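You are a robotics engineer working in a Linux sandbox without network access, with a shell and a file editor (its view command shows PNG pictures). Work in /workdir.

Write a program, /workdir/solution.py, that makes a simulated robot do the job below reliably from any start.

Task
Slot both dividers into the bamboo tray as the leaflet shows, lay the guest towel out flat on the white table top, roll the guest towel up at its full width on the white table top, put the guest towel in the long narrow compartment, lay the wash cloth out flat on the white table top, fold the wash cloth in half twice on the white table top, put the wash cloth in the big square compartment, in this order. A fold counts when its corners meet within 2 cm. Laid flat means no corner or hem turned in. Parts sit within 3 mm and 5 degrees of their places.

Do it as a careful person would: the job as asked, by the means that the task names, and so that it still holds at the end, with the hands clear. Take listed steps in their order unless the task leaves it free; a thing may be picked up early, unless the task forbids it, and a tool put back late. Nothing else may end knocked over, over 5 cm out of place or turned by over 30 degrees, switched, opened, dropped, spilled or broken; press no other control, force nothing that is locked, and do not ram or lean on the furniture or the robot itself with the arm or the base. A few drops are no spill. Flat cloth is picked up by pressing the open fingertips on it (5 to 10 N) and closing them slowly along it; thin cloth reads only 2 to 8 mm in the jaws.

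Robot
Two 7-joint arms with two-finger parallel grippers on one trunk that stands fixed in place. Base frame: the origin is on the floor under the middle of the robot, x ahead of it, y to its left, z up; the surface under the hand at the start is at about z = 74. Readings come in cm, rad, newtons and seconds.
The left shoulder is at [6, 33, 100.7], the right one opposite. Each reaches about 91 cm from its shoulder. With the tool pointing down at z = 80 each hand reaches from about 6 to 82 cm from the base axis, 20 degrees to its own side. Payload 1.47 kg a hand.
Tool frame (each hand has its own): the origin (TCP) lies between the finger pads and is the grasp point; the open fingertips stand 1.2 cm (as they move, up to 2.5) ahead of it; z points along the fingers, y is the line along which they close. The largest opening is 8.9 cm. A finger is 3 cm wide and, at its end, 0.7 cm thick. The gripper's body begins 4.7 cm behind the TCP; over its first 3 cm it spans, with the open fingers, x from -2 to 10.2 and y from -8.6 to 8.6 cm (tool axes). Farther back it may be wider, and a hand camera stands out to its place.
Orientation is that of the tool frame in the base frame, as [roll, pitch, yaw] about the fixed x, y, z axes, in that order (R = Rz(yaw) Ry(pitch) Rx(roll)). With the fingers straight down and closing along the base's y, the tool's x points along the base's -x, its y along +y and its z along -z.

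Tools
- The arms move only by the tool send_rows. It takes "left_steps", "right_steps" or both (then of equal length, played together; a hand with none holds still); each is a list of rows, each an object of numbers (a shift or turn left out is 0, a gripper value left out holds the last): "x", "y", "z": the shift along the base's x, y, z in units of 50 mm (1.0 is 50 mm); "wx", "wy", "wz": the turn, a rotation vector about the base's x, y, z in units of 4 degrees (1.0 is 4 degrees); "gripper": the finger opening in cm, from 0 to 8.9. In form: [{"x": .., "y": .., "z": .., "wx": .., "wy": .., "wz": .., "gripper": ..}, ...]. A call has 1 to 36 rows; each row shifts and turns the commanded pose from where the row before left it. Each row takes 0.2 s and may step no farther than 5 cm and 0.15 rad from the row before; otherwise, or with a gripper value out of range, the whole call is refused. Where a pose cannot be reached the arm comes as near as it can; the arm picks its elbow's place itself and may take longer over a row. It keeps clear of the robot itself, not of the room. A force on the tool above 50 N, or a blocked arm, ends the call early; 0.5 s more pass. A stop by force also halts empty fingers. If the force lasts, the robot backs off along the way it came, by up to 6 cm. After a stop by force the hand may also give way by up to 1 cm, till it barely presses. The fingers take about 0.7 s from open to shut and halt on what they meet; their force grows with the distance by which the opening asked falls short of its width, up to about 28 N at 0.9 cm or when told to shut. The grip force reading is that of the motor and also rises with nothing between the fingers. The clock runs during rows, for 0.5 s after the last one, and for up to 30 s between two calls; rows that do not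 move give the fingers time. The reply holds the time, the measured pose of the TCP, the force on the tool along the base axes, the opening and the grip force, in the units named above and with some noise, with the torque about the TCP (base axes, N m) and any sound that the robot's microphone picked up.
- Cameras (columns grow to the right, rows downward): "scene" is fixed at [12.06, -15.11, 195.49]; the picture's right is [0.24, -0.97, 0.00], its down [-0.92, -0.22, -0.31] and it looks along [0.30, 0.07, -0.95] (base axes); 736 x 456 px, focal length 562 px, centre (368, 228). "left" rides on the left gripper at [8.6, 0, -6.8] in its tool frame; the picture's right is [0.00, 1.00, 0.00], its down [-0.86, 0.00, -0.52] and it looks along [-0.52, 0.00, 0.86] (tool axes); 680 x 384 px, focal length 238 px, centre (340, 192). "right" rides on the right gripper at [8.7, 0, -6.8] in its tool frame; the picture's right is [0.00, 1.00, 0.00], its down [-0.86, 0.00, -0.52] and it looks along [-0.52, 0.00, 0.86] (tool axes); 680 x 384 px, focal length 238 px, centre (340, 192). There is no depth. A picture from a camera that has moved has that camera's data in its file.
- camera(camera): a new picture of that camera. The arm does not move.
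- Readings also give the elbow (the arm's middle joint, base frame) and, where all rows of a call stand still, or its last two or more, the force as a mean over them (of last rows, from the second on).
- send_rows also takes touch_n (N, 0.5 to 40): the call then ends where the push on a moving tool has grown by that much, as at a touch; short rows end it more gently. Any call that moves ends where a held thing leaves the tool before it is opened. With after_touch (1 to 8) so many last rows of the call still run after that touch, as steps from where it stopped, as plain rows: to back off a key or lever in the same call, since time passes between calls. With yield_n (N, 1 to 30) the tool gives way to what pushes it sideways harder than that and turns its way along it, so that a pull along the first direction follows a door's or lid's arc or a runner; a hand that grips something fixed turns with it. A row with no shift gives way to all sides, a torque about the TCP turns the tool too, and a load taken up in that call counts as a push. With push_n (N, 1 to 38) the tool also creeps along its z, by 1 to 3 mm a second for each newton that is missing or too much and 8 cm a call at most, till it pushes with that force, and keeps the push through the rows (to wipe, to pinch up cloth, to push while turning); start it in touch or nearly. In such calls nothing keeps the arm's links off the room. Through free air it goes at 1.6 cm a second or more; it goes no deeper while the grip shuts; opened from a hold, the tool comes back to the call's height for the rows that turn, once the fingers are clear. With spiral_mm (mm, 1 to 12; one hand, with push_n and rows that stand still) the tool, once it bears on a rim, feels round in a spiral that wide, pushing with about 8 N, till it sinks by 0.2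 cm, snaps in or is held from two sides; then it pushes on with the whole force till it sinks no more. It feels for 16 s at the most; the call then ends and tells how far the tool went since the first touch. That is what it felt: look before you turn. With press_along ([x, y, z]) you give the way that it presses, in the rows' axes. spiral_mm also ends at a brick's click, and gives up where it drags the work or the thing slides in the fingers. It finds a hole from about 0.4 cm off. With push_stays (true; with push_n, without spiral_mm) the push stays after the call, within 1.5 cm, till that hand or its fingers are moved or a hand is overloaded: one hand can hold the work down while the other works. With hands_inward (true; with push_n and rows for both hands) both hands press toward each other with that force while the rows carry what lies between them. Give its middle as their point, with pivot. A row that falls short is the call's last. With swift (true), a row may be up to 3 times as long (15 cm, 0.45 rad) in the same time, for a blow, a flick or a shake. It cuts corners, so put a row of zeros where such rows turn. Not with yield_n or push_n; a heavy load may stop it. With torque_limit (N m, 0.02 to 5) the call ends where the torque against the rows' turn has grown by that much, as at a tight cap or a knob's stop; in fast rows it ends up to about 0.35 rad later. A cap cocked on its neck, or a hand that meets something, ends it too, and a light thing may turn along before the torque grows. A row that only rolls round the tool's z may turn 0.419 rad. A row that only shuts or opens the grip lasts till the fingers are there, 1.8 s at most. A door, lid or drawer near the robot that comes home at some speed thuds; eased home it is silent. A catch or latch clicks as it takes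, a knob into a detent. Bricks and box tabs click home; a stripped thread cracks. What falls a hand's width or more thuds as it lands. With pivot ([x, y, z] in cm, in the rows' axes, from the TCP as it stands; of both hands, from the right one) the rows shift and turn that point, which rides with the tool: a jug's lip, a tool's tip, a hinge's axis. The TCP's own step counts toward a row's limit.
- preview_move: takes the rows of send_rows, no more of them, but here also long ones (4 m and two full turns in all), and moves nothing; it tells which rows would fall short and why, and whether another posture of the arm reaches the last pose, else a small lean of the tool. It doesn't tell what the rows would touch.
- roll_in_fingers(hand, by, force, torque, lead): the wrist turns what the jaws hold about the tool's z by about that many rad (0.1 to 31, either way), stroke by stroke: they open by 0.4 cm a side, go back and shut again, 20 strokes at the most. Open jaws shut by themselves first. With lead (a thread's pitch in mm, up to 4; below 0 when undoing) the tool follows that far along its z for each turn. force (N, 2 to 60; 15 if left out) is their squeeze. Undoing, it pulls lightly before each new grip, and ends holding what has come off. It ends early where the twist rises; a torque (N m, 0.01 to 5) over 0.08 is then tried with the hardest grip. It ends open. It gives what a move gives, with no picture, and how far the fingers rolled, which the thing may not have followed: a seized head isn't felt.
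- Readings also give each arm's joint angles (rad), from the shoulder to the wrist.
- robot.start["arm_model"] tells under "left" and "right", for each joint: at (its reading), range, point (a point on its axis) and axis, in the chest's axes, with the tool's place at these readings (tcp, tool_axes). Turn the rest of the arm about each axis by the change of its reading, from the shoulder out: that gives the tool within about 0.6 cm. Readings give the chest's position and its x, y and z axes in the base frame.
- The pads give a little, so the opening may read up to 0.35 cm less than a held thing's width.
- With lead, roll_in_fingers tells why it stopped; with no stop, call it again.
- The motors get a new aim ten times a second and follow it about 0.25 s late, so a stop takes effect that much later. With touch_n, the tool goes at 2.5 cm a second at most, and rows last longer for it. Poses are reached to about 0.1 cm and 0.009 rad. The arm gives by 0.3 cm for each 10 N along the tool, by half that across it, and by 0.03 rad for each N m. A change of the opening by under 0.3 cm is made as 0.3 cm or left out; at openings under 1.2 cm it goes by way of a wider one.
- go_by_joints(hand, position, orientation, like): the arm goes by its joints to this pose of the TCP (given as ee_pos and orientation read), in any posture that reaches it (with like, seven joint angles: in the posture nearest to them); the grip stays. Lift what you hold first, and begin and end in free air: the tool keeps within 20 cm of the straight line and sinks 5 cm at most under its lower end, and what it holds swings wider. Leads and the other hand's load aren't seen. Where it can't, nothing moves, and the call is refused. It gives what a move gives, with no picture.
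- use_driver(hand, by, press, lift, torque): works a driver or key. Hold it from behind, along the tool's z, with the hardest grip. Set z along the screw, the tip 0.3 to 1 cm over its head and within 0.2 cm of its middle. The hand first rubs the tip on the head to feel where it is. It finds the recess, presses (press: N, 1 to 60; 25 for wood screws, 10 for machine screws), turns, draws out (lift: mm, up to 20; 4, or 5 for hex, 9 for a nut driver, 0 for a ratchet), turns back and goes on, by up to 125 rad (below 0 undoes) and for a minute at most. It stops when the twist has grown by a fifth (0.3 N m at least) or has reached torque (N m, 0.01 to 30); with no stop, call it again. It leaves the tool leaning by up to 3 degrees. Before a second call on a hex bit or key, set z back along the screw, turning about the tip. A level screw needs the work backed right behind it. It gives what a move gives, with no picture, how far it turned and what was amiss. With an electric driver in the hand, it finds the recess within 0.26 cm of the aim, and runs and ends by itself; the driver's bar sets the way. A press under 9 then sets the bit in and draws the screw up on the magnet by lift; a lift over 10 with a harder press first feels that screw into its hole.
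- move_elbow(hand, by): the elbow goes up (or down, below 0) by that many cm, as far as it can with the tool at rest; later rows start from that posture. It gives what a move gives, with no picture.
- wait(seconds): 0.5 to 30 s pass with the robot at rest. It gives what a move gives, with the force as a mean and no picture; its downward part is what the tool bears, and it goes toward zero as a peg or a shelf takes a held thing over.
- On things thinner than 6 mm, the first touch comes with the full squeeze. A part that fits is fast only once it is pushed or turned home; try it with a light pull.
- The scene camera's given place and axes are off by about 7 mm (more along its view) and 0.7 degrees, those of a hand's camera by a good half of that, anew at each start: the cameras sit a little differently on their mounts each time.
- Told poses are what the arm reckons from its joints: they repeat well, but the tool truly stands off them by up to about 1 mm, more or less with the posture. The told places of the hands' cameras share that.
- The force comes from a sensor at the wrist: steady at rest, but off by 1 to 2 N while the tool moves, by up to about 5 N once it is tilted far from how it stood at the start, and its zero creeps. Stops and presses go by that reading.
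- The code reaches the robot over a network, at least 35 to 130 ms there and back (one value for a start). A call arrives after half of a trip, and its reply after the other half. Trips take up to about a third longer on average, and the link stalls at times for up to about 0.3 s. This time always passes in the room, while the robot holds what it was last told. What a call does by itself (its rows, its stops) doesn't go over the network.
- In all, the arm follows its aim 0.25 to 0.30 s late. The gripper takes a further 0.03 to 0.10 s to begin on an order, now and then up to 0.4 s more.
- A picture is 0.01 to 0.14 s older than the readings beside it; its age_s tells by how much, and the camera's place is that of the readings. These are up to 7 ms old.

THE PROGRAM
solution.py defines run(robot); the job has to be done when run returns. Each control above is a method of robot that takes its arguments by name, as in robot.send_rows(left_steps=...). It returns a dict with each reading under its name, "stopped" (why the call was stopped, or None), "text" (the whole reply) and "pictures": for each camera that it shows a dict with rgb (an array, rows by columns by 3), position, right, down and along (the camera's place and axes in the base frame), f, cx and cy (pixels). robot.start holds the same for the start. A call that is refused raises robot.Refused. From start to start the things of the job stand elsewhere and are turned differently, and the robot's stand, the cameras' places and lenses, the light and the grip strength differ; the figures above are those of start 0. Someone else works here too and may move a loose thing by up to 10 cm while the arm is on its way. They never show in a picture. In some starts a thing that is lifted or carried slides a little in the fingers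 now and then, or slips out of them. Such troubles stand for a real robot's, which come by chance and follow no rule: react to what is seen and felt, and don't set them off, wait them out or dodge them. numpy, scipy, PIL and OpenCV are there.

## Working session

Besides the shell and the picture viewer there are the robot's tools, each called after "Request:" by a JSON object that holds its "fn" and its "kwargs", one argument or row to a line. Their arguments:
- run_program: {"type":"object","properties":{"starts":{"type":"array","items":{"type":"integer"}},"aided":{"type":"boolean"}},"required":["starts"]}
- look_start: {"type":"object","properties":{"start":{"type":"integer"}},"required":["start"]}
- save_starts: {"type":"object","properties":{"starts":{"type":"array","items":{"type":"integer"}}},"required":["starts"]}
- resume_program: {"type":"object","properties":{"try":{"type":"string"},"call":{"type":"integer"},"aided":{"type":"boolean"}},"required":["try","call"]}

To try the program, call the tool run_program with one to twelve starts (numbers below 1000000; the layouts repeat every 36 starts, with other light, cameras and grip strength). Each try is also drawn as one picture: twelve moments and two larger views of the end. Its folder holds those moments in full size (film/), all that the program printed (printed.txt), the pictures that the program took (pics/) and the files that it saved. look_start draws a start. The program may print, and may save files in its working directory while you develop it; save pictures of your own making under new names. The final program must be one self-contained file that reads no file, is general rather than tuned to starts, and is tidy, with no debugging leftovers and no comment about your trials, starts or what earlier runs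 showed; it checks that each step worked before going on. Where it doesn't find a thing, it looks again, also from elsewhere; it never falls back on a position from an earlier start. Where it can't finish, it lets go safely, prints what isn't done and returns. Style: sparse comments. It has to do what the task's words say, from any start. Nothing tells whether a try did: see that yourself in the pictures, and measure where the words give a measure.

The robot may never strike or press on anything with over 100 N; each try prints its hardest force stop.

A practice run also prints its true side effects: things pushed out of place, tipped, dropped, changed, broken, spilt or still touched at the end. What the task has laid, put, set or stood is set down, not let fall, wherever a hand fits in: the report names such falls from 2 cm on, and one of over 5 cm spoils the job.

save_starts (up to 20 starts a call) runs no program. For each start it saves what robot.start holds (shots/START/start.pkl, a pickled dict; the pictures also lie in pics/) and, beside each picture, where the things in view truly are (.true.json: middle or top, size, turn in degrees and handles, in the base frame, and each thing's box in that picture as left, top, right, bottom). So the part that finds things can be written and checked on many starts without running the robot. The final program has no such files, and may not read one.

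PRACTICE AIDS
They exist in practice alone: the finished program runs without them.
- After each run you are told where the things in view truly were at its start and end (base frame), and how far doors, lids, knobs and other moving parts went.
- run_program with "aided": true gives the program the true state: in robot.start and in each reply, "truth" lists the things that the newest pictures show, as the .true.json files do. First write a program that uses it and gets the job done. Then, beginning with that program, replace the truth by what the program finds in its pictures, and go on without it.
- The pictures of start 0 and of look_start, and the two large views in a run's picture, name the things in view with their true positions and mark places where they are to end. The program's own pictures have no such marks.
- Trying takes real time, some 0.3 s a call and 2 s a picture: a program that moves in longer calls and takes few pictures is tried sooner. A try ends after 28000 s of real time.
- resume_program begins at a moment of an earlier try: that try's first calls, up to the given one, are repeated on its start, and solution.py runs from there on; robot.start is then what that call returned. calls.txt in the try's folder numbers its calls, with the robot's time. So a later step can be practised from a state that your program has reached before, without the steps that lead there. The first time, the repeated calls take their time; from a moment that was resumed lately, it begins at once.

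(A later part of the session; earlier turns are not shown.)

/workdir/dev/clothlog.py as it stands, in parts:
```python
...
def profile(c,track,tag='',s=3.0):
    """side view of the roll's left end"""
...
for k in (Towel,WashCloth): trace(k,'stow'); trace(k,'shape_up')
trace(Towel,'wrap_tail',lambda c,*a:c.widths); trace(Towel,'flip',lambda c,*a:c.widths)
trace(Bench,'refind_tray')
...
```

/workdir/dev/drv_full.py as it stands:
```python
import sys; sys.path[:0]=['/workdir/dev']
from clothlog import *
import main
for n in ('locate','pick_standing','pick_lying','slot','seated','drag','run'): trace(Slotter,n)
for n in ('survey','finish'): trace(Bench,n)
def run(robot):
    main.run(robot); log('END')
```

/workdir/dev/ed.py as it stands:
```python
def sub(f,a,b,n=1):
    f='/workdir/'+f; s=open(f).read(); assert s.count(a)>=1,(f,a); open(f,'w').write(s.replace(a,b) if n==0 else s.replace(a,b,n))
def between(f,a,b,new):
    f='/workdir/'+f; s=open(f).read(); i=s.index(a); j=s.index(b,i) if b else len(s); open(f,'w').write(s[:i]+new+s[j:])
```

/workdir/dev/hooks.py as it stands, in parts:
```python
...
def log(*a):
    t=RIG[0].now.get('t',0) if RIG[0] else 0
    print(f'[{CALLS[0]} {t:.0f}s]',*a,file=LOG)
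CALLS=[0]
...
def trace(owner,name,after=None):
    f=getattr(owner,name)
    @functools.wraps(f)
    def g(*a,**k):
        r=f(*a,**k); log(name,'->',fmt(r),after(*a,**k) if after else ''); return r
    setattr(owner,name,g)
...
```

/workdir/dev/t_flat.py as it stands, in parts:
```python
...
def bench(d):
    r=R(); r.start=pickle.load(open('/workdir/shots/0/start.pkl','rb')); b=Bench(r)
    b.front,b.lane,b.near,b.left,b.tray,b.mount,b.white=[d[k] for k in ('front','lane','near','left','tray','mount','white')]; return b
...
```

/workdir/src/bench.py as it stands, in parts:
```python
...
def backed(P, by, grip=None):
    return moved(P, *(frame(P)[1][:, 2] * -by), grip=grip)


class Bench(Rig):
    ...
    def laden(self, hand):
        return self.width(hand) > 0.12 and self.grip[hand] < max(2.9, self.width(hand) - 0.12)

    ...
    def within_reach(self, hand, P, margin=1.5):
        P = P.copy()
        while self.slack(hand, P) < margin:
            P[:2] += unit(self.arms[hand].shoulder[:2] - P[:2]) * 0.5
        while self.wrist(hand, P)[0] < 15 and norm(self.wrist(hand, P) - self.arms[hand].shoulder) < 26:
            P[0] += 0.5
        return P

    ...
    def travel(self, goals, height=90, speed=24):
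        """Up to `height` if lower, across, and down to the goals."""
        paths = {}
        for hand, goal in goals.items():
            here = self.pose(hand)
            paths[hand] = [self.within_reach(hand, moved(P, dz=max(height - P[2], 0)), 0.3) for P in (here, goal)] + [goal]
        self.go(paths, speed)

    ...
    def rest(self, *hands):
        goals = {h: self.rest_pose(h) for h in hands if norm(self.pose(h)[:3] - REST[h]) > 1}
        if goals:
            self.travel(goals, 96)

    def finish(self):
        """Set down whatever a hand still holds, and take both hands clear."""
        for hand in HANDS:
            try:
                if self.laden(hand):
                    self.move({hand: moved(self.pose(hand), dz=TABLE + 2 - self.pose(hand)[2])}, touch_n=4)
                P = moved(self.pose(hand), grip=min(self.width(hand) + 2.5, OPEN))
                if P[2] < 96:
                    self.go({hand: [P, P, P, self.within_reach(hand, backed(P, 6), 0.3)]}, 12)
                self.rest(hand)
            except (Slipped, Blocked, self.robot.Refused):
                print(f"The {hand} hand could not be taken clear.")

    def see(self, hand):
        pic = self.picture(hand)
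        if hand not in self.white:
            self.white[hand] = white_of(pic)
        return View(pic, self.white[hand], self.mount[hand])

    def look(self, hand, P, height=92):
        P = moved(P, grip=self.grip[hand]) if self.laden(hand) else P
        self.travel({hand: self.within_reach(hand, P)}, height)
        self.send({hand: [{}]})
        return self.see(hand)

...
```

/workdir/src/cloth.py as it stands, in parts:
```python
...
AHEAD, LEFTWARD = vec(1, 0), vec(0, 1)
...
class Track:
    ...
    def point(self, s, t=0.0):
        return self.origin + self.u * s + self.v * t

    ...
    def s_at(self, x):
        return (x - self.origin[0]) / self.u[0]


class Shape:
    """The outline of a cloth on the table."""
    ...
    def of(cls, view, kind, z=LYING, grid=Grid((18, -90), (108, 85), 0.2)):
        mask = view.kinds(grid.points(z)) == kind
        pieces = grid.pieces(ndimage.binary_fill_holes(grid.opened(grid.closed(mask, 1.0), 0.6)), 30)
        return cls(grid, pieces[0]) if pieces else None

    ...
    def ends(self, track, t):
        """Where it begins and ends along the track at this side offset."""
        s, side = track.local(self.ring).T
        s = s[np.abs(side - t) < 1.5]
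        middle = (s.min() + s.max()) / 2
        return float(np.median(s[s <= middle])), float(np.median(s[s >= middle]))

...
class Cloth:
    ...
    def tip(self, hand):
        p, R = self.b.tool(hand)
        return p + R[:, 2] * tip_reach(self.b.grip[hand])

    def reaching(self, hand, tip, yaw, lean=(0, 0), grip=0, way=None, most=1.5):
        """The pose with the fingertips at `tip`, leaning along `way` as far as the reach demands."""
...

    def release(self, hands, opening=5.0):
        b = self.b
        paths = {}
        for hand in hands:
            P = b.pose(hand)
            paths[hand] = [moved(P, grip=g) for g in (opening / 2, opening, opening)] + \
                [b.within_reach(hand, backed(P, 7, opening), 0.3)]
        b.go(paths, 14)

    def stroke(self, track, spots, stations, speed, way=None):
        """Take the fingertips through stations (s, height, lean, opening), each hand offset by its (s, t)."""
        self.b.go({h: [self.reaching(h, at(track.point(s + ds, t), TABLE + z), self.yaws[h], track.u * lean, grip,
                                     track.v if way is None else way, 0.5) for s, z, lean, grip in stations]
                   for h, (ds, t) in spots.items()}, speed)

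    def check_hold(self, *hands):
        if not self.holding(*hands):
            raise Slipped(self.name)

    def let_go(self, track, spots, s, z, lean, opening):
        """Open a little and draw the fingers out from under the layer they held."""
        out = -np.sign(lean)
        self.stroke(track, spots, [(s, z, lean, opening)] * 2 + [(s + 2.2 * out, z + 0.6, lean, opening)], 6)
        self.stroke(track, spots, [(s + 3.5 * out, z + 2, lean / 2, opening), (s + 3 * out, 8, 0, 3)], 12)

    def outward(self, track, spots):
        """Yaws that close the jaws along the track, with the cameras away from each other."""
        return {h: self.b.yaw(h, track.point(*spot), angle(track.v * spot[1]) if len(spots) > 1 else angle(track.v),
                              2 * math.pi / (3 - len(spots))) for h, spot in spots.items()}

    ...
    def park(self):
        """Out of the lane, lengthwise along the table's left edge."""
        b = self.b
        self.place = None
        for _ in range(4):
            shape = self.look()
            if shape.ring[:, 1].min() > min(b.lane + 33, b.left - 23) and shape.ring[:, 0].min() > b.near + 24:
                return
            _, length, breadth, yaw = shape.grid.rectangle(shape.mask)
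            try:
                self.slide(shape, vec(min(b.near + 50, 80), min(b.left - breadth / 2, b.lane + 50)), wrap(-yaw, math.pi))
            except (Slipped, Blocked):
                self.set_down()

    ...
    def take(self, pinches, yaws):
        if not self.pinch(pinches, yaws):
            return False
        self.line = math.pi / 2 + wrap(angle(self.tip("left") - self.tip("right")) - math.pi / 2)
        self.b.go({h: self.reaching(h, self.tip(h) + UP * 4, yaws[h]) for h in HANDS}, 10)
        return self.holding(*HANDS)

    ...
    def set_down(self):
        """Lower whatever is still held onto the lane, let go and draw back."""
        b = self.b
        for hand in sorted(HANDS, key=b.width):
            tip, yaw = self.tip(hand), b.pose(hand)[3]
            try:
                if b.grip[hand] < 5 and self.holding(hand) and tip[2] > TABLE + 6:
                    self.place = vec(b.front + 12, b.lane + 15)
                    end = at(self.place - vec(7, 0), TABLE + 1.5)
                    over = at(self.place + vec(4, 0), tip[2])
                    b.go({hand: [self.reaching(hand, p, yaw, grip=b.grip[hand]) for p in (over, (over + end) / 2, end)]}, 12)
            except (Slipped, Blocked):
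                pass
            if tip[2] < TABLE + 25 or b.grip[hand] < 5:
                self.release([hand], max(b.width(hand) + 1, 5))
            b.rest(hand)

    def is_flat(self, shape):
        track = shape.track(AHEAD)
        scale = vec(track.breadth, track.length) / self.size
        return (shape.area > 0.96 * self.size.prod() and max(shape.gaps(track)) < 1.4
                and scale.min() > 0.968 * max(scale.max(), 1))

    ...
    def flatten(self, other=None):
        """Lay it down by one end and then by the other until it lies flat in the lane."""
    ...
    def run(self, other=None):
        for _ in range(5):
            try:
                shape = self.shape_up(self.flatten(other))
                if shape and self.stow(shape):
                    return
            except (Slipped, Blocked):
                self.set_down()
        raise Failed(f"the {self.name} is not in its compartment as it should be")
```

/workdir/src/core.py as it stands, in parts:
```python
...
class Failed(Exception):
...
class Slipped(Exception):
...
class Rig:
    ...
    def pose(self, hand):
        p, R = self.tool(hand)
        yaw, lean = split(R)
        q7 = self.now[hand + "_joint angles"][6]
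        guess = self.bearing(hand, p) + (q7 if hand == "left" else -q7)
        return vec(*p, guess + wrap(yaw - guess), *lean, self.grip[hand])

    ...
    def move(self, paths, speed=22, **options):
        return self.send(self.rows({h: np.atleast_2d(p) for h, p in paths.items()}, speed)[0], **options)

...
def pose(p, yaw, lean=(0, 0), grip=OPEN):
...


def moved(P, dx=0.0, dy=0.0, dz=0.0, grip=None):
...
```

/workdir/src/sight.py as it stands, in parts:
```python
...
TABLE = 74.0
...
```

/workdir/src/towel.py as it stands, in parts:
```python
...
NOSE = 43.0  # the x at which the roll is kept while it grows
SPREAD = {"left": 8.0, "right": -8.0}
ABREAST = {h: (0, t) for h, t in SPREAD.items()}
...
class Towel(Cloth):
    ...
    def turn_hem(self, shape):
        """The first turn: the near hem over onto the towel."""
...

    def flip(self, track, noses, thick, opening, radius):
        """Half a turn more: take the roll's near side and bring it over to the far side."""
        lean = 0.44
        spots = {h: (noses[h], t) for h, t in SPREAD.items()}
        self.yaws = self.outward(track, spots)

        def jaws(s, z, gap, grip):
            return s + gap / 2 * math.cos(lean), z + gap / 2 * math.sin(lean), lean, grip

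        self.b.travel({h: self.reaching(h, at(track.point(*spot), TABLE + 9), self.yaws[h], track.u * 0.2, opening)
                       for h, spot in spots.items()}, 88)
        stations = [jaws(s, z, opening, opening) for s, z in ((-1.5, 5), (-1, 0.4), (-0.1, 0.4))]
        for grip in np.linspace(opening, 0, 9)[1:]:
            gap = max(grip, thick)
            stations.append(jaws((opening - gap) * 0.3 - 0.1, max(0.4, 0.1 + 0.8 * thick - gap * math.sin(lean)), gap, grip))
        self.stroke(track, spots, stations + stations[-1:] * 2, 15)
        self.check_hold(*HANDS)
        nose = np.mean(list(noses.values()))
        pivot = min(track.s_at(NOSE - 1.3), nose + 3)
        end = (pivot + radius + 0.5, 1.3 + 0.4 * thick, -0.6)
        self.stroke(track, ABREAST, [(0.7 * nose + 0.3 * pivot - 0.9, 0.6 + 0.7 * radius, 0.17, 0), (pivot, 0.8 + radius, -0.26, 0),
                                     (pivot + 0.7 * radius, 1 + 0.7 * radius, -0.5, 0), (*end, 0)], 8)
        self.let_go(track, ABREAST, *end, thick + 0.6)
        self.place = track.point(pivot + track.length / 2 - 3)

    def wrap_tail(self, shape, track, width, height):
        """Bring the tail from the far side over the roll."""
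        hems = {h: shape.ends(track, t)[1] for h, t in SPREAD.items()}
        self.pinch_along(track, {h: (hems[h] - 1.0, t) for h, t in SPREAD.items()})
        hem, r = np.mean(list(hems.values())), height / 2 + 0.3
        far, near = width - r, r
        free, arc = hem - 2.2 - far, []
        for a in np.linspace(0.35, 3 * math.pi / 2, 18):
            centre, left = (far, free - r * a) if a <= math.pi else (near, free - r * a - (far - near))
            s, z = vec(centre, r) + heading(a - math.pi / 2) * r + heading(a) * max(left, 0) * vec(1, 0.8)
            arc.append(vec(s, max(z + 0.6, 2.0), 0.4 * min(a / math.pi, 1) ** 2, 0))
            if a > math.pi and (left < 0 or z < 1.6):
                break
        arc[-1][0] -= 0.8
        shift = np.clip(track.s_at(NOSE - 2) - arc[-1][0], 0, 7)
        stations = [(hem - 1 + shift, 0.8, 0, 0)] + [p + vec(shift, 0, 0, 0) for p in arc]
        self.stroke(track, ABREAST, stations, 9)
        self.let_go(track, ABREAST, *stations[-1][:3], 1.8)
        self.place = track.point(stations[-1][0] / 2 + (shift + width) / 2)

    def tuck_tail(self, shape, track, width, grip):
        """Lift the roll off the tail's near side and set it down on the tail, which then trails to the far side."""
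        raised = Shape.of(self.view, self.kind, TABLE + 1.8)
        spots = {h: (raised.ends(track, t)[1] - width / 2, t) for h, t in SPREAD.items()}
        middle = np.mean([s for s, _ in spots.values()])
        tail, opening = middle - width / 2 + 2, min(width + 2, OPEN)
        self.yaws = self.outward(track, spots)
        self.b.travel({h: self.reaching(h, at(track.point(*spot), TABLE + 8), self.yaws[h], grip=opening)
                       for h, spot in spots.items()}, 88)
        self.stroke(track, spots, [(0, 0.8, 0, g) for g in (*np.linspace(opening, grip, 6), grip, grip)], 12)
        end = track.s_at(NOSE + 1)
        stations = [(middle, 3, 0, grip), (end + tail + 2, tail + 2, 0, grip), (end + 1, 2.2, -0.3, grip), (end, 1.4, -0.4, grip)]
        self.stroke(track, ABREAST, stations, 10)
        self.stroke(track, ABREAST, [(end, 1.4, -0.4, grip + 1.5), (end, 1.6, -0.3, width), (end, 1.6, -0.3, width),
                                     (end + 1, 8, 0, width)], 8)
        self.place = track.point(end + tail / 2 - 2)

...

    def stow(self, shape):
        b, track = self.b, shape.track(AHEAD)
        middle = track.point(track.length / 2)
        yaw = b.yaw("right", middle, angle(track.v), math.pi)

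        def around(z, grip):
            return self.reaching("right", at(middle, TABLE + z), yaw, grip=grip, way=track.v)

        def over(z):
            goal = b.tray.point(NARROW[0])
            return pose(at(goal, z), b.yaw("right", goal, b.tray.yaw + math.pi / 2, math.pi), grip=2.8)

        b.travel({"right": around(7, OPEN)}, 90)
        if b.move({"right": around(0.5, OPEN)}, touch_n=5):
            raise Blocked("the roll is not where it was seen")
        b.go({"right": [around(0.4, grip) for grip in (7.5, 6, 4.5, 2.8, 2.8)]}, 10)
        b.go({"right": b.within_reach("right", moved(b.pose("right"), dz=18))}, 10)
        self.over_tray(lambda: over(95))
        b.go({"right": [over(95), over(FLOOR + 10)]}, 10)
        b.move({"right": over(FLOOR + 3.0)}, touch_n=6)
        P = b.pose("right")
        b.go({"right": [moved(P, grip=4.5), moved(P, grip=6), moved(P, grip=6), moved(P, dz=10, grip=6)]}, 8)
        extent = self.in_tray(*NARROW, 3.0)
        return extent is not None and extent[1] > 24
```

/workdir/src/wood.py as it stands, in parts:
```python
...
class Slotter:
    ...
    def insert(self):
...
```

```bash
cd /workdir; python3 - <<'E'
import sys; sys.path.insert(0,'/workdir/dev')
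from ed import *
between('src/towel.py','    def flip(','    def wrap_tail','''    def flip(self, shape, track):
        """Take the fold and bring it over the hem, which makes the core of the roll."""
        lean, thick, opening, radius = 0.44, 0.8, 4.0, 4.8
        raised = Shape.of(self.view, self.kind, TABLE + 0.95)
        spots = {h: (raised.ends(track, t)[0], t) for h, t in SPREAD.items()}

        def jaws(s, z, gap, grip):
            return s + gap / 2 * math.cos(lean), z + gap / 2 * math.sin(lean), lean, grip

        self.hover(track, spots, 0.2, opening)
        stations = [jaws(s, z, opening, opening) for s, z in ((-1.5, 5), (-1, 0.4), (-0.1, 0.4))]
        for grip in np.linspace(opening, 0, 9)[1:]:
            gap = max(grip, thick)
            stations.append(jaws((opening - gap) * 0.3 - 0.1, 0.4, gap, grip))
        self.stroke(track, spots, stations + stations[-1:] * 2, 15)
        self.check_hold(*HANDS)
        pivot = min(track.s_at(max(self.b.near + 2, NOSE - 5)), 3)
        end = (pivot + radius + 0.5, 1.6, -0.6)
        self.stroke(track, ABREAST, [(pivot - 0.9, 1.5, 0.17, 0), (pivot - 0.9, 0.6 + 0.7 * radius, 0.1, 0), (pivot, 0.8 + radius, -0.26, 0),
                                     (pivot + 0.7 * radius, 1 + 0.7 * radius, -0.5, 0), (*end, 0)], 8)
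        self.let_go(track, ABREAST, *end, thick + 0.6)
        self.place = track.point(pivot + track.length / 2 - 3)

    def hover(self, track, spots, lean, opening):
        self.yaws = self.outward(track, spots)
        self.b.travel({h: self.reaching(h, at(track.point(*spot), TABLE + 9), self.yaws[h], track.u * lean, opening)
                       for h, spot in spots.items()}, 88)

''')
between('src/towel.py','    def tuck_tail','    def stow','''    def tuck_tail(self, track, width, grip):
        """Lift the roll and set it down on the tail, which then trails on the far side again."""
        raised = Shape.of(self.view, self.kind, TABLE + 1.8)
        spots = {h: (raised.ends(track, t)[1] - width / 2, t) for h, t in SPREAD.items()}
        middle = np.mean([s for s, _ in spots.values()])
        tail, opening, end = middle - width / 2 + 2, min(width + 2, OPEN), track.s_at(NOSE + 1)
        self.hover(track, spots, 0, opening)
        self.stroke(track, spots, [(0, 0.8, 0, g) for g in (*np.linspace(opening, grip, 6), grip, grip)], 12)
        self.stroke(track, ABREAST, [(middle, 3, 0, grip), (end + tail + 5, tail + 2, 0.3, grip), (end + 6, 2.2, 0.3, grip),
                                     (end + 1, 1.7, 0, grip), (end, 1.3, -0.4, grip)], 10)
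        self.stroke(track, ABREAST, [(end, 1.3, -0.4, grip + 1.5), (end, 1.5, -0.3, width), (end, 1.5, -0.3, width),
                                     (end + 1, 8, 0, width)], 8)
        self.place = track.point(end + tail / 2 - 2)

    def progress(self, least, most):
        """Its outline and its track, if it is still square and as long as expected."""
        shape = self.look()
        track = shape.track(AHEAD)
        if (abs(track.breadth - self.size[0] - 0.7) > 2.2 or not least < track.length < most or abs(track.u[1]) > 0.4
                or shape.area < 0.78 * track.length * track.breadth):
            raise Slipped(self.name)
        return shape, track

    def shape_up(self, shape):
        """Roll it up: make a core, then wind the rest round it half a turn at a time."""
        self.turn_hem(shape)
        shape, track = self.progress(28, 35)
        self.flip(shape, track)
        shape, track = self.progress(22, track.length - 2.5)
        for width, height, grip in ((5.5, 2.4, 1.8), (5.8, 3.6, 2.2), (6.5, 4.2, 2.4)):
            self.wrap_tail(shape, track, width, height)
            shape, track = self.progress(5, track.length - 1.5)
            if track.length > 8.3:
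                self.tuck_tail(track, width + 0.5, grip)
                shape, track = self.progress(5, track.length + 1)
            if track.length < 9.3:
                return Shape.of(self.view, self.kind, TABLE + 2.3)
        return None

''')
between('src/cloth.py','    def release(','    def stroke(','''    def release(self, hands, opening=5.0):
        b = self.b
        b.go({h: b.letting_go(h, opening) for h in hands}, 14)

''')
between('src/cloth.py','            if tip[2] < TABLE + 25','    def is_flat','''            b.withdraw(hand, max(b.width(hand) + 1, 5))

''')
sub('src/cloth.py','min(b.left - breadth / 2, b.lane + 50)','min(b.left - breadth / 2 - 1.5, b.lane + 50)')
sub('src/cloth.py','''        for _ in range(5):
            try:
                shape = self.shape_up(self.flatten(other))
''','''        for _ in range(5):
            shape = self.flatten(other)
            try:
                shape = self.shape_up(shape)
''')
between('src/bench.py','    def finish(','    def see(','''    def letting_go(self, hand, opening):
        """The way to open the jaws and draw them back."""
        P = self.pose(hand)
        clear = backed(P, 7, opening)
        clear[4] = min(clear[4], max(clear[0] - 45, 0) / 30)
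        return [moved(P, grip=g) for g in (max(opening / 2, P[6]), opening, opening)] + [self.within_reach(hand, clear, 0.3)]

    def withdraw(self, hand, opening):
        """Let go and go to rest, with the elbow raised if the arm is in its own way."""
        for _ in range(3):
            try:
                if self.pose(hand)[2] < 96 or self.laden(hand):
                    self.go({hand: self.letting_go(hand, min(opening, OPEN))}, 12)
                return self.rest(hand)
            except Slipped:
                pass
            except Blocked:
                self.take(self.robot.move_elbow(hand=hand, by=10))
        raise Failed(f"the {hand} arm is stuck")

    def put_down(self, hand):
        """Set down whatever the hand still holds where it is, and take the hand clear."""
        try:
            if self.laden(hand):
                self.move({hand: moved(self.pose(hand), dz=TABLE + 2 - self.pose(hand)[2])}, touch_n=4)
        except Slipped:
            pass
        self.withdraw(hand, self.width(hand) + 2.5)

    def finish(self):
        for hand in HANDS:
            try:
                self.put_down(hand)
            except (Failed, self.robot.Refused):
                print(f"The {hand} hand could not be taken clear.")

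''')
E
cat >> dev/clothlog.py <<'E'
trace(Towel,'tuck_tail')
PROFILE=[True]
_pr=Towel.progress
def progress(c,lo,hi):
    try: s,t=_pr(c,lo,hi)
    except Slipped: log('BADROLL',lo,round(hi,1)); t=c.shape.track(AHEAD); PROFILE[0] and profile(c,t,'BAD',t.length/2); raise
    if PROFILE[0] and t.length<18.5: profile(c,t,f'{t.length:.1f} c{CALLS[0]}',3)
    return s,t
Towel.progress=progress
CAP=[1500]
_l2=Cloth.look
def look2(c):
    if c.b.now['t']>CAP[0]: raise Failed('time cap')
    return _l2(c)
Cloth.look=look2
E
sed -i "s/trace(Towel,'flip',lambda c,\*a:c.widths)/trace(Towel,'flip',lambda c,*a:c.widths)/" dev/clothlog.py
cp dev/drv_full.py solution.py; python3 -c "
import sys,os; os.chdir('/tmp'); sys.path.insert(0,'/workdir'); import solution"
```

```text
(no output)
```

Request:
{"fn": "run_program", "kwargs": {
  "starts": [1,2,5,7,9,11,15,20,26,28,30,33],
  "aided": true
}}

```text
start 1: the program ran to its end; ended at 1527 s after 647 calls; force stops 0; side effects: none; picture: runs/055_start1/film.png
truly, at the start (base frame, cm): bamboo tray middle [58.3, -48.7, 76.2], turned -2.0 degrees; long divider middle [71.5, -9.7, 76.9], turned -68.0 degrees; short divider middle [67.3, -11.4, 76.9], turned -68.0 degrees; guest towel middle [52.1, 16.9, 76.2], its own corners [[41.8, 11.4, 74.4], [54.3, 6.8, 77.1], [65.0, 8.3, 74.9], [43.2, 19.4, 78.3]], 28% lying open; white table top top [74.0, -15.0, 74.0], turned -90.0 degrees; long narrow compartment top [48.3, -48.4, 74.6], turned -2.0 degrees; wash cloth middle [84.6, 14.7, 75.9], its own corners [[87.4, 1.5, 74.3], [87.5, 15.5, 74.2], [90.4, 24.0, 74.3], [73.0, 12.7, 74.8]], 33% lying open; big square compartment top [63.2, -55.4, 74.6], turned -2.0 degrees; divider rack middle [69.9,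 -11.1, 74.9], turned -68.0 degrees
truly, at the end (base frame, cm): bamboo tray middle [58.4, -48.9, 76.2], turned -2.0 degrees; long divider middle [53.8, -48.8, 77.1], turned 88.0 degrees; short divider middle [63.6, -45.3, 77.1], turned 179.0 degrees; guest towel middle [48.8, -48.7, 76.7], its own corners [[49.0, -61.4, 76.5], [52.2, -36.4, 76.4], [48.5, -36.5, 74.9], [47.3, -56.8, 74.9]], 20% lying open; white table top top [74.0, -15.0, 74.0], turned -90.0 degrees; long narrow compartment top [48.4, -48.6, 74.6], turned -2.0 degrees; wash cloth middle [49.8, 11.2, 75.1], its own corners [[43.3, 12.4, 75.4], [42.5, 0.2, 74.8], [42.6, 0.5, 74.3], [44.5, 13.9, 77.0]], 37% lying open; big square compartment top [63.3, -55.5, 74.6], turned -2.0 degrees
Stopped: time cap. Not done: laying out, folding and stowing the wash cloth

start 2: the program ran to its end; ended at 1515 s after 571 calls; force stops 0; side effects: none; picture: runs/055_start2/film.png
truly, at the start (base frame, cm): bamboo tray middle [51.9, -58.6, 76.2], turned -5.0 degrees; long divider middle [60.6, -15.0, 76.9], turned -101.0 degrees; short divider middle [56.1, -14.1, 76.9], turned -101.0 degrees; guest towel middle [41.2, 18.2, 76.2], its own corners [[29.7, 14.0, 74.4], [41.5, 8.5, 77.5], [54.5, 8.5, 74.4], [33.2, 21.2, 78.9]], 28% lying open; white table top top [64.0, -15.0, 74.0], turned -90.0 degrees; long narrow compartment top [41.8, -57.8, 74.6], turned -5.0 degrees; wash cloth middle [73.5, 16.7, 76.0], its own corners [[84.4, 8.9, 74.3], [74.9, 19.2, 74.2], [70.6, 27.7, 74.3], [66.9, 7.1, 74.8]], 34% lying open; big square compartment top [56.4, -65.5, 74.6], turned -5.0 degrees; divider rack middle [58.4, -15.3, 74.9], turned -101.0 degrees
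truly, at the end (base frame, cm): bamboo tray middle [52.0, -58.9, 76.2], turned -5.0 degrees; long divider middle [47.4, -58.5, 77.1], turned 86.0 degrees; short divider middle [57.3, -55.5, 77.1], turned 175.0 degrees; guest towel middle [44.4, 12.7, 75.4], its own corners [[49.8, 26.5, 74.9], [50.2, -0.5, 75.4], [31.3, -1.0, 75.1], [31.0, 25.9, 74.7]], 51% lying open; white table top top [64.0, -15.0, 74.0], turned -90.0 degrees; long narrow compartment top [41.9, -58.1, 74.6], turned -5.0 degrees; wash cloth middle [79.1, 45.5, 75.7], its own corners [[92.6, 49.2, 74.3], [78.5, 48.3, 74.2], [69.7, 52.3, 74.3], [81.1, 33.8, 74.8]], 36% lying open; big square compartment top [56.5, -65.7, 74.6], turned -5.0 degrees
Stopped: time cap. Not done: laying out, rolling and stowing the guest towel; laying out, folding and stowing the wash cloth

start 5: the program ran to its end; ended at 1523 s after 605 calls; force stops 0; side effects: none; picture: runs/055_start5/film.png
truly, at the start (base frame, cm): bamboo tray middle [44.3, -43.4, 76.2], turned 87.0 degrees; long divider middle [60.7, -8.3, 76.9], turned -98.0 degrees; short divider middle [56.2, -7.7, 76.9], turned -98.0 degrees; guest towel middle [36.6, 28.4, 76.2], its own corners [[25.5, 24.4, 74.4], [39.5, 18.8, 77.1], [49.3, 18.1, 74.4], [27.7, 30.9, 78.6]], 29% lying open; white table top top [59.0, -10.0, 74.0], turned -90.0 degrees; long narrow compartment top [43.9, -53.4, 74.6], turned 87.0 degrees; wash cloth middle [65.3, 15.6, 76.1], its own corners [[75.6, 7.0, 74.3], [67.3, 18.0, 74.2], [64.4, 26.2, 74.3], [56.7, 7.7, 74.7]], 33% lying open; big square compartment top [51.0, -38.6, 74.6], turned 87.0 degrees; divider rack middle [58.6, -8.8, 74.9], turned -98.0 degrees
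truly, at the end (base frame, cm): bamboo tray middle [44.3, -43.4, 76.2], turned 87.0 degrees; long divider middle [44.2, -48.0, 77.1], turned 177.0 degrees; short divider middle [40.8, -38.2, 77.1], turned -92.0 degrees; guest towel middle [52.5, 19.9, 74.8], its own corners [[40.4, 32.0, 75.2], [42.0, 4.9, 76.8], [69.8, 10.4, 74.3], [66.2, 33.8, 74.3]], 69% lying open; white table top top [59.0, -10.0, 74.0], turned -90.0 degrees; long narrow compartment top [43.9, -53.5, 74.6], turned 87.0 degrees; wash cloth middle [74.2, 49.2, 75.6], its own corners [[85.0, 57.1, 74.3], [73.1, 52.2, 74.2], [61.5, 50.4, 74.3], [79.6, 38.2, 74.7]], 36% lying open; big square compartment top [51.1, -38.7, 74.6], turned 87.0 degrees
Stopped: time cap. Not done: laying out, rolling and stowing the guest towel; laying out, folding and stowing the wash cloth

start 7: the program ran to its end; ended at 686 s after 356 calls; force stops 0; side effects: none; picture: runs/055_start7/film.png
truly, at the start (base frame, cm): bamboo tray middle [53.9, -57.3, 76.2], turned 7.0 degrees; long divider middle [76.7, -18.9, 76.9], turned -79.0 degrees; short divider middle [72.2, -19.8, 76.9], turned -79.0 degrees; guest towel middle [47.7, 20.4, 76.2], its own corners [[37.2, 15.5, 74.5], [48.0, 10.8, 76.4], [61.0, 11.6, 74.5], [39.0, 22.7, 78.4]], 27% lying open; white table top top [69.0, -15.0, 74.0], turned -90.0 degrees; long narrow compartment top [43.9, -58.6, 74.6], turned 7.0 degrees; wash cloth middle [74.8, 13.0, 76.0], its own corners [[84.2, 3.5, 74.3], [76.3, 14.9, 74.3], [73.2, 24.1, 74.3], [67.2, 5.9, 74.8]], 31% lying open; big square compartment top [59.7, -63.1, 74.6], turned 7.0 degrees
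truly, at the end (base frame, cm): bamboo tray middle [54.0, -57.4, 76.2], turned 7.0 degrees; long divider middle [49.4, -58.0, 77.1], turned 97.0 degrees; short divider middle [58.5, -53.0, 77.1], turned -172.0 degrees; guest towel middle [47.8, 20.5, 75.9], its own corners [[37.1, 15.4, 74.4], [47.4, 10.1, 75.6], [59.3, 11.2, 74.5], [39.8, 26.0, 74.8]], 30% lying open; white table top top [69.0, -15.0, 74.0], turned -90.0 degrees; long narrow compartment top [44.1, -58.7, 74.6], turned 7.0 degrees; wash cloth middle [80.3, 43.4, 75.7], its own corners [[93.4, 43.3, 74.3], [79.3, 46.0, 74.3], [71.1, 49.3, 74.3], [84.6, 32.3, 74.8]], 34% lying open; big square compartment top [59.9, -63.2, 74.6], turned 7.0 degrees
Stopped: the guest towel does not lie flat. Not done: laying out, rolling and stowing the guest towel; laying out, folding and stowing the wash cloth

start 9: the program ran to its end; ended at 1513 s after 642 calls; force stops 0; side effects: none; picture: runs/055_start9/film.png
truly, at the start (base frame, cm): bamboo tray middle [58.7, -56.5, 76.2], turned -92.0 degrees; long divider middle [73.7, -20.2, 76.9], turned -103.0 degrees; short divider middle [69.2, -19.2, 76.9], turned -103.0 degrees; guest towel middle [51.4, 25.8, 76.2], its own corners [[40.2, 21.6, 74.5], [55.9, 18.2, 76.0], [64.3, 16.1, 74.5], [43.3, 29.0, 78.9]], 28% lying open; white table top top [74.0, -10.0, 74.0], turned -90.0 degrees; long narrow compartment top [59.0, -46.5, 74.6], turned -92.0 degrees; wash cloth middle [78.6, 20.5, 76.1], its own corners [[87.7, 11.1, 74.3], [80.4, 22.7, 74.3], [78.5, 30.2, 74.9], [71.7, 14.7, 74.8]], 28% lying open; big square compartment top [52.0, -61.4, 74.6], turned -92.0 degrees; divider rack middle [71.5, -20.4, 74.9], turned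 -103.0 degrees
truly, at the end (base frame, cm): bamboo tray middle [58.9, -56.4, 76.2], turned -92.0 degrees; long divider middle [59.2, -51.8, 77.1], turned -2.0 degrees; short divider middle [62.6, -61.5, 77.1], turned 88.0 degrees; guest towel middle [59.2, -46.6, 76.9], its own corners [[69.0, -43.9, 74.9], [48.8, -43.7, 74.9], [47.3, -46.4, 75.0], [71.5, -47.2, 77.2]], 19% lying open; white table top top [74.0, -10.0, 74.0], turned -90.0 degrees; long narrow compartment top [59.3, -46.4, 74.6], turned -92.0 degrees; wash cloth middle [49.9, 5.2, 75.2], its own corners [[44.0, -6.3, 74.3], [46.9, 10.7, 80.1], [43.7, 4.7, 78.2], [40.9, -5.4, 74.7]], 41% lying open; big square compartment top [52.3, -61.2, 74.6], turned -92.0 degrees
Stopped: time cap. Not done: laying out, folding and stowing the wash cloth

start 11: the program ran to its end; ended at 1550 s after 647 calls; force stops 0; side effects: none; picture: runs/055_start11/film.png
truly, at the start (base frame, cm): bamboo tray middle [61.2, -52.5, 76.2], turned 94.0 degrees; long divider middle [70.1, -10.4, 76.9], turned -79.0 degrees; short divider middle [65.6, -11.3, 76.9], turned -79.0 degrees; guest towel middle [51.5, 28.1, 76.1], its own corners [[41.0, 23.6, 74.5], [53.7, 18.3, 77.5], [64.3, 19.2, 74.8], [43.7, 32.6, 76.6]], 28% lying open; white table top top [74.0, -5.0, 74.0], turned -90.0 degrees; long narrow compartment top [61.9, -62.6, 74.6], turned 94.0 degrees; wash cloth middle [82.6, 22.9, 76.0], its own corners [[89.6, 11.5, 74.3], [85.2, 24.9, 74.2], [84.2, 33.2, 74.7], [72.6, 18.7, 74.8]], 30% lying open; big square compartment top [67.4, -47.1, 74.6], turned 94.0 degrees; divider rack middle [68.2, -11.6, 74.9], turned -79.0 degrees
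truly, at the end (base frame, cm): bamboo tray middle [61.3, -52.6, 76.2], turned 94.0 degrees; long divider middle [61.6, -57.2, 77.1], turned -176.0 degrees; short divider middle [57.2, -47.9, 77.1], turned 94.0 degrees; guest towel middle [62.0, -62.8, 76.9], its own corners [[75.7, -63.5, 74.9], [50.6, -63.4, 76.7], [49.8, -60.4, 74.9], [69.1, -61.1, 74.9]], 21% lying open; white table top top [74.0, -5.0, 74.0], turned -90.0 degrees; long narrow compartment top [61.9, -62.6, 74.6], turned 94.0 degrees; wash cloth middle [59.5, 13.4, 74.5], its own corners [[47.6, 27.5, 74.3], [65.7, 26.5, 74.9], [65.5, -0.1, 74.9], [46.5, 0.1, 74.3]], 83% lying open; big square compartment top [67.4, -47.1, 74.6], turned 94.0 degrees
Stopped: time cap. Not done: laying out, folding and stowing the wash cloth

start 15: the program ran to its end; ended at 1561 s after 771 calls; force stops 0; side effects: none; picture: runs/055_start15/film.png
truly, at the start (base frame, cm): bamboo tray middle [49.8, -34.6, 76.2], turned -9.0 degrees; long divider middle [75.4, -0.2, 76.9], turned -80.0 degrees; short divider middle [70.9, -0.9, 76.9], turned -80.0 degrees; guest towel middle [42.2, 45.5, 76.2], its own corners [[31.0, 41.8, 74.4], [45.3, 35.6, 76.8], [54.6, 35.1, 74.6], [33.8, 48.6, 78.9]], 29% lying open; white table top top [64.0, 5.0, 74.0], turned -90.0 degrees; long narrow compartment top [39.9, -33.1, 74.6], turned -9.0 degrees; wash cloth middle [74.1, 36.8, 76.0], its own corners [[76.8, 23.7, 74.3], [76.7, 37.3, 74.3], [79.1, 45.8, 74.5], [62.2, 35.3, 74.8]], 32% lying open; big square compartment top [53.8, -41.8, 74.6], turned -9.0 degrees; divider rack middle [73.4, -1.3, 74.9], turned -80.0 degrees
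truly, at the end (base frame, cm): bamboo tray middle [49.8, -34.2, 76.2], turned -9.0 degrees; long divider middle [45.3, -33.5, 77.1], turned 81.0 degrees; short divider middle [55.5, -31.3, 77.1], turned 171.0 degrees; guest towel middle [40.0, -32.9, 76.7], its own corners [[38.8, -20.3, 75.5], [37.4, -46.0, 76.1], [33.4, -45.1, 75.7], [37.2, -21.0, 74.9]], 20% lying open; white table top top [64.0, 5.0, 74.0], turned -90.0 degrees; long narrow compartment top [39.9, -32.6, 74.6], turned -9.0 degrees; wash cloth middle [62.9, 24.2, 75.0], its own corners [[54.2, 18.0, 74.9], [52.9, 20.2, 75.0], [58.2, 34.9, 74.4], [56.1, 32.0, 74.3]], 38% lying open; big square compartment top [53.8, -41.4, 74.6], turned -9.0 degrees
Stopped: time cap. Not done: laying out, folding and stowing the wash cloth

start 20: the program ran to its end; ended at 1515 s after 613 calls; force stops 0; side effects: none; picture: runs/055_start20/film.png
truly, at the start (base frame, cm): bamboo tray middle [46.5, -47.4, 76.2], turned -90.0 degrees; long divider middle [59.9, -8.9, 76.9], turned -100.0 degrees; short divider middle [55.3, -8.1, 76.9], turned -100.0 degrees; guest towel middle [38.5, 25.0, 76.1], its own corners [[27.2, 20.9, 74.5], [42.8, 17.4, 76.2], [52.5, 15.8, 74.6], [30.2, 28.2, 78.7]], 29% lying open; white table top top [59.0, -10.0, 74.0], turned -90.0 degrees; long narrow compartment top [46.5, -37.3, 74.6], turned -90.0 degrees; wash cloth middle [65.6, 24.9, 76.0], its own corners [[76.1, 16.9, 74.3], [67.1, 27.5, 74.2], [62.8, 35.9, 74.3], [58.8, 15.4, 74.8]], 33% lying open; big square compartment top [39.9, -52.4, 74.6], turned -90.0 degrees; divider rack middle [57.7, -9.3, 74.9], turned -100.0 degrees
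truly, at the end (base frame, cm): bamboo tray middle [46.6, -47.4, 76.2], turned -90.0 degrees; long divider middle [46.6, -42.9, 77.1], turned 0.0 degrees; short divider middle [50.4, -52.5, 77.1], turned 90.0 degrees; guest towel middle [35.4, 20.2, 75.3], its own corners [[36.1, 7.0, 75.8], [35.1, 32.8, 76.5], [39.1, 34.1, 74.3], [40.9, 6.7, 74.5]], 35% lying open; white table top top [59.0, -10.0, 74.0], turned -90.0 degrees; long narrow compartment top [46.7, -37.4, 74.6], turned -90.0 degrees; wash cloth middle [74.1, 50.8, 75.7], its own corners [[87.5, 51.2, 74.3], [74.0, 54.3, 74.3], [64.9, 58.0, 74.3], [75.3, 38.7, 74.8]], 36% lying open; big square compartment top [40.1, -52.4, 74.6], turned -90.0 degrees
Stopped: time cap. Not done: laying out, rolling and stowing the guest towel; laying out, folding and stowing the wash cloth

start 26: the program ran to its end; ended at 1513 s after 605 calls; force stops 0; side effects: none; picture: runs/055_start26/film.png
truly, at the start (base frame, cm): bamboo tray middle [58.8, -41.8, 76.2], turned -6.0 degrees; long divider middle [85.6, 0.7, 76.5], turned -80.0 degrees; short divider middle [68.0, 0.3, 76.9], turned -114.0 degrees; guest towel middle [47.7, 35.3, 76.2], its own corners [[36.5, 32.6, 74.5], [47.0, 25.0, 77.1], [58.9, 24.5, 74.7], [39.0, 38.6, 78.8]], 28% lying open; white table top top [69.0, 0.0, 74.0], turned -90.0 degrees; long narrow compartment top [48.8, -40.8, 74.6], turned -6.0 degrees; wash cloth middle [75.1, 29.0, 76.1], its own corners [[82.5, 17.8, 74.3], [77.5, 31.2, 74.2], [75.8, 39.5, 74.7], [67.6, 24.5, 74.8]], 30% lying open; big square compartment top [63.2, -48.8, 74.6], turned -6.0 degrees; divider rack middle [70.0, -1.4, 74.9], turned -114.0 degrees
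truly, at the end (base frame, cm): bamboo tray middle [58.8, -42.0, 76.2], turned -5.0 degrees; long divider middle [54.2, -41.5, 77.1], turned 85.0 degrees; short divider middle [64.1, -38.6, 77.1], turned 174.0 degrees; guest towel middle [42.6, 24.2, 75.5], its own corners [[44.0, 37.5, 76.0], [44.5, 11.6, 76.8], [49.5, 11.2, 74.3], [47.8, 37.2, 74.3]], 27% lying open; white table top top [69.0, 0.0, 74.0], turned -90.0 degrees; long narrow compartment top [48.8, -41.0, 74.6], turned -5.0 degrees; wash cloth middle [80.2, 59.3, 75.7], its own corners [[93.6, 61.2, 74.3], [80.4, 62.5, 74.3], [70.8, 65.2, 74.3], [82.0, 47.1, 74.8]], 36% lying open; big square compartment top [63.2, -48.9, 74.6], turned -5.0 degrees
Stopped: time cap. Not done: laying out, rolling and stowing the guest towel; laying out, folding and stowing the wash cloth

start 28: the program ran to its end; ended at 1527 s after 597 calls; force stops 0; side effects: none; picture: runs/055_start28/film.png
truly, at the start (base frame, cm): bamboo tray middle [59.2, -64.4, 76.2], turned -89.0 degrees; long divider middle [68.7, -29.4, 76.9], turned -93.0 degrees; short divider middle [64.1, -29.1, 76.9], turned -93.0 degrees; guest towel middle [47.0, 15.9, 76.1], its own corners [[36.2, 11.0, 74.5], [50.2, 5.6, 77.1], [59.4, 7.1, 74.7], [40.1, 19.5, 76.4]], 28% lying open; white table top top [69.0, -20.0, 74.0], turned -90.0 degrees; long narrow compartment top [59.0, -54.4, 74.6], turned -89.0 degrees; wash cloth middle [76.2, 13.7, 75.9], its own corners [[86.8, 5.0, 74.3], [77.9, 16.0, 74.2], [74.1, 24.6, 74.3], [68.1, 5.5, 74.8]], 33% lying open; big square compartment top [52.8, -69.6, 74.6], turned -89.0 degrees
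truly, at the end (base frame, cm): bamboo tray middle [59.4, -64.5, 76.2], turned -89.0 degrees; long divider middle [59.4, -60.0, 77.1], turned 1.0 degrees; short divider middle [63.3, -69.5, 77.1], turned 91.0 degrees; guest towel middle [59.3, -54.0, 77.1], its own corners [[69.7, -55.3, 74.9], [50.1, -56.6, 74.9], [48.9, -58.7, 77.0], [71.7, -56.1, 76.4]], 17% lying open; white table top top [69.0, -20.0, 74.0], turned -90.0 degrees; long narrow compartment top [59.3, -54.5, 74.6], turned -89.0 degrees; wash cloth middle [59.3, 1.3, 74.7], its own corners [[66.2, 14.7, 74.4], [66.5, 14.2, 75.0], [65.4, -12.8, 74.8], [65.8, -12.1, 74.3]], 51% lying open; big square compartment top [53.0, -69.7, 74.6], turned -89.0 degrees
Stopped: time cap. Not done: laying out, folding and stowing the wash cloth

start 30: the program ran to its end; ended at 1540 s after 645 calls; force stops 0; side effects: none; picture: runs/055_start30/film.png
truly, at the start (base frame, cm): bamboo tray middle [48.7, -39.0, 76.2], turned -3.0 degrees; long divider middle [60.9, 0.1, 76.9], turned -73.0 degrees; short divider middle [56.5, -1.2, 76.9], turned -73.0 degrees; guest towel middle [42.6, 32.6, 76.2], its own corners [[32.2, 27.8, 74.5], [42.6, 22.9, 76.1], [55.3, 23.5, 74.8], [33.8, 35.0, 78.4]], 28% lying open; white table top top [64.0, -5.0, 74.0], turned -90.0 degrees; wash cloth middle [75.0, 27.3, 75.9], its own corners [[79.4, 14.5, 74.3], [77.4, 28.5, 74.2], [77.8, 37.9, 74.3], [64.4, 23.6, 74.8]], 32% lying open; big square compartment top [53.4, -45.8, 74.6], turned -3.0 degrees; divider rack middle [59.1, -1.2, 74.9], turned -73.0 degrees; leaflet middle [84.3, -45.2, 87.3], turned -87.0 degrees
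truly, at the end (base frame, cm): bamboo tray middle [48.8, -39.1, 76.2], turned -3.0 degrees; long divider middle [44.2, -38.9, 77.1], turned 87.0 degrees; short divider middle [54.1, -35.6, 77.1], turned 177.0 degrees; guest towel middle [38.9, -38.6, 76.7], its own corners [[38.7, -25.8, 76.6], [40.9, -51.5, 77.2], [33.7, -51.7, 75.2], [34.6, -28.4, 80.4]], 21% lying open; white table top top [64.0, -5.0, 74.0], turned -90.0 degrees; long narrow compartment top [38.8, -38.6, 74.6], turned -3.0 degrees; wash cloth middle [46.3, 26.1, 74.7], its own corners [[38.3, 13.5, 74.9], [39.2, 13.1, 75.1], [40.5, 39.7, 74.9], [41.1, 40.5, 74.6]], 53% lying open; big square compartment top [53.5, -45.8, 74.6], turned -3.0 degrees
Stopped: time cap. Not done: laying out, folding and stowing the wash cloth

start 33: the program ran to its end; ended at 1539 s after 627 calls; force stops 0; side effects: none; picture: runs/055_start33/film.png
truly, at the start (base frame, cm): bamboo tray middle [42.6, -19.8, 76.2], turned -177.0 degrees; long divider middle [67.1, -11.0, 76.9], turned -90.0 degrees; short divider middle [62.5, -11.0, 76.9], turned -90.0 degrees; guest towel middle [37.0, 33.7, 76.1], its own corners [[25.9, 30.4, 74.5], [39.1, 23.0, 77.0], [48.7, 23.4, 74.9], [28.3, 36.0, 78.6]], 29% lying open; white table top top [59.0, -5.0, 74.0], turned -90.0 degrees; long narrow compartment top [52.7, -19.2, 74.6], turned -177.0 degrees; wash cloth middle [63.7, 20.4, 76.0], its own corners [[69.4, 9.0, 74.3], [66.1, 21.7, 74.3], [66.6, 31.5, 74.3], [52.8, 15.7, 74.8]], 32% lying open; big square compartment top [37.2, -13.6, 74.6], turned -177.0 degrees; divider rack middle [65.0, -11.8, 74.9], turned -90.0 degrees
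truly, at the end (base frame, cm): bamboo tray middle [42.7, -19.7, 76.2], turned -177.0 degrees; long divider middle [47.3, -19.4, 77.1], turned -87.0 degrees; short divider middle [37.9, -23.7, 77.1], turned -177.0 degrees; guest towel middle [68.2, 18.3, 75.2], its own corners [[68.8, 35.1, 74.3], [58.3, 11.1, 74.3], [70.1, 5.6, 75.2], [55.3, 22.7, 74.3]], 41% lying open; white table top top [59.0, -5.0, 74.0], turned -90.0 degrees; long narrow compartment top [52.7, -19.2, 74.6], turned -177.0 degrees; wash cloth middle [73.1, 55.9, 75.6], its own corners [[85.6, 58.9, 74.3], [72.2, 59.6, 74.3], [60.6, 53.9, 74.3], [78.4, 43.9, 74.8]], 36% lying open; big square compartment top [37.3, -13.5, 74.6], turned -177.0 degrees
Stopped: time cap. Not done: laying out, rolling and stowing the guest towel; laying out, folding and stowing the wash cloth
```

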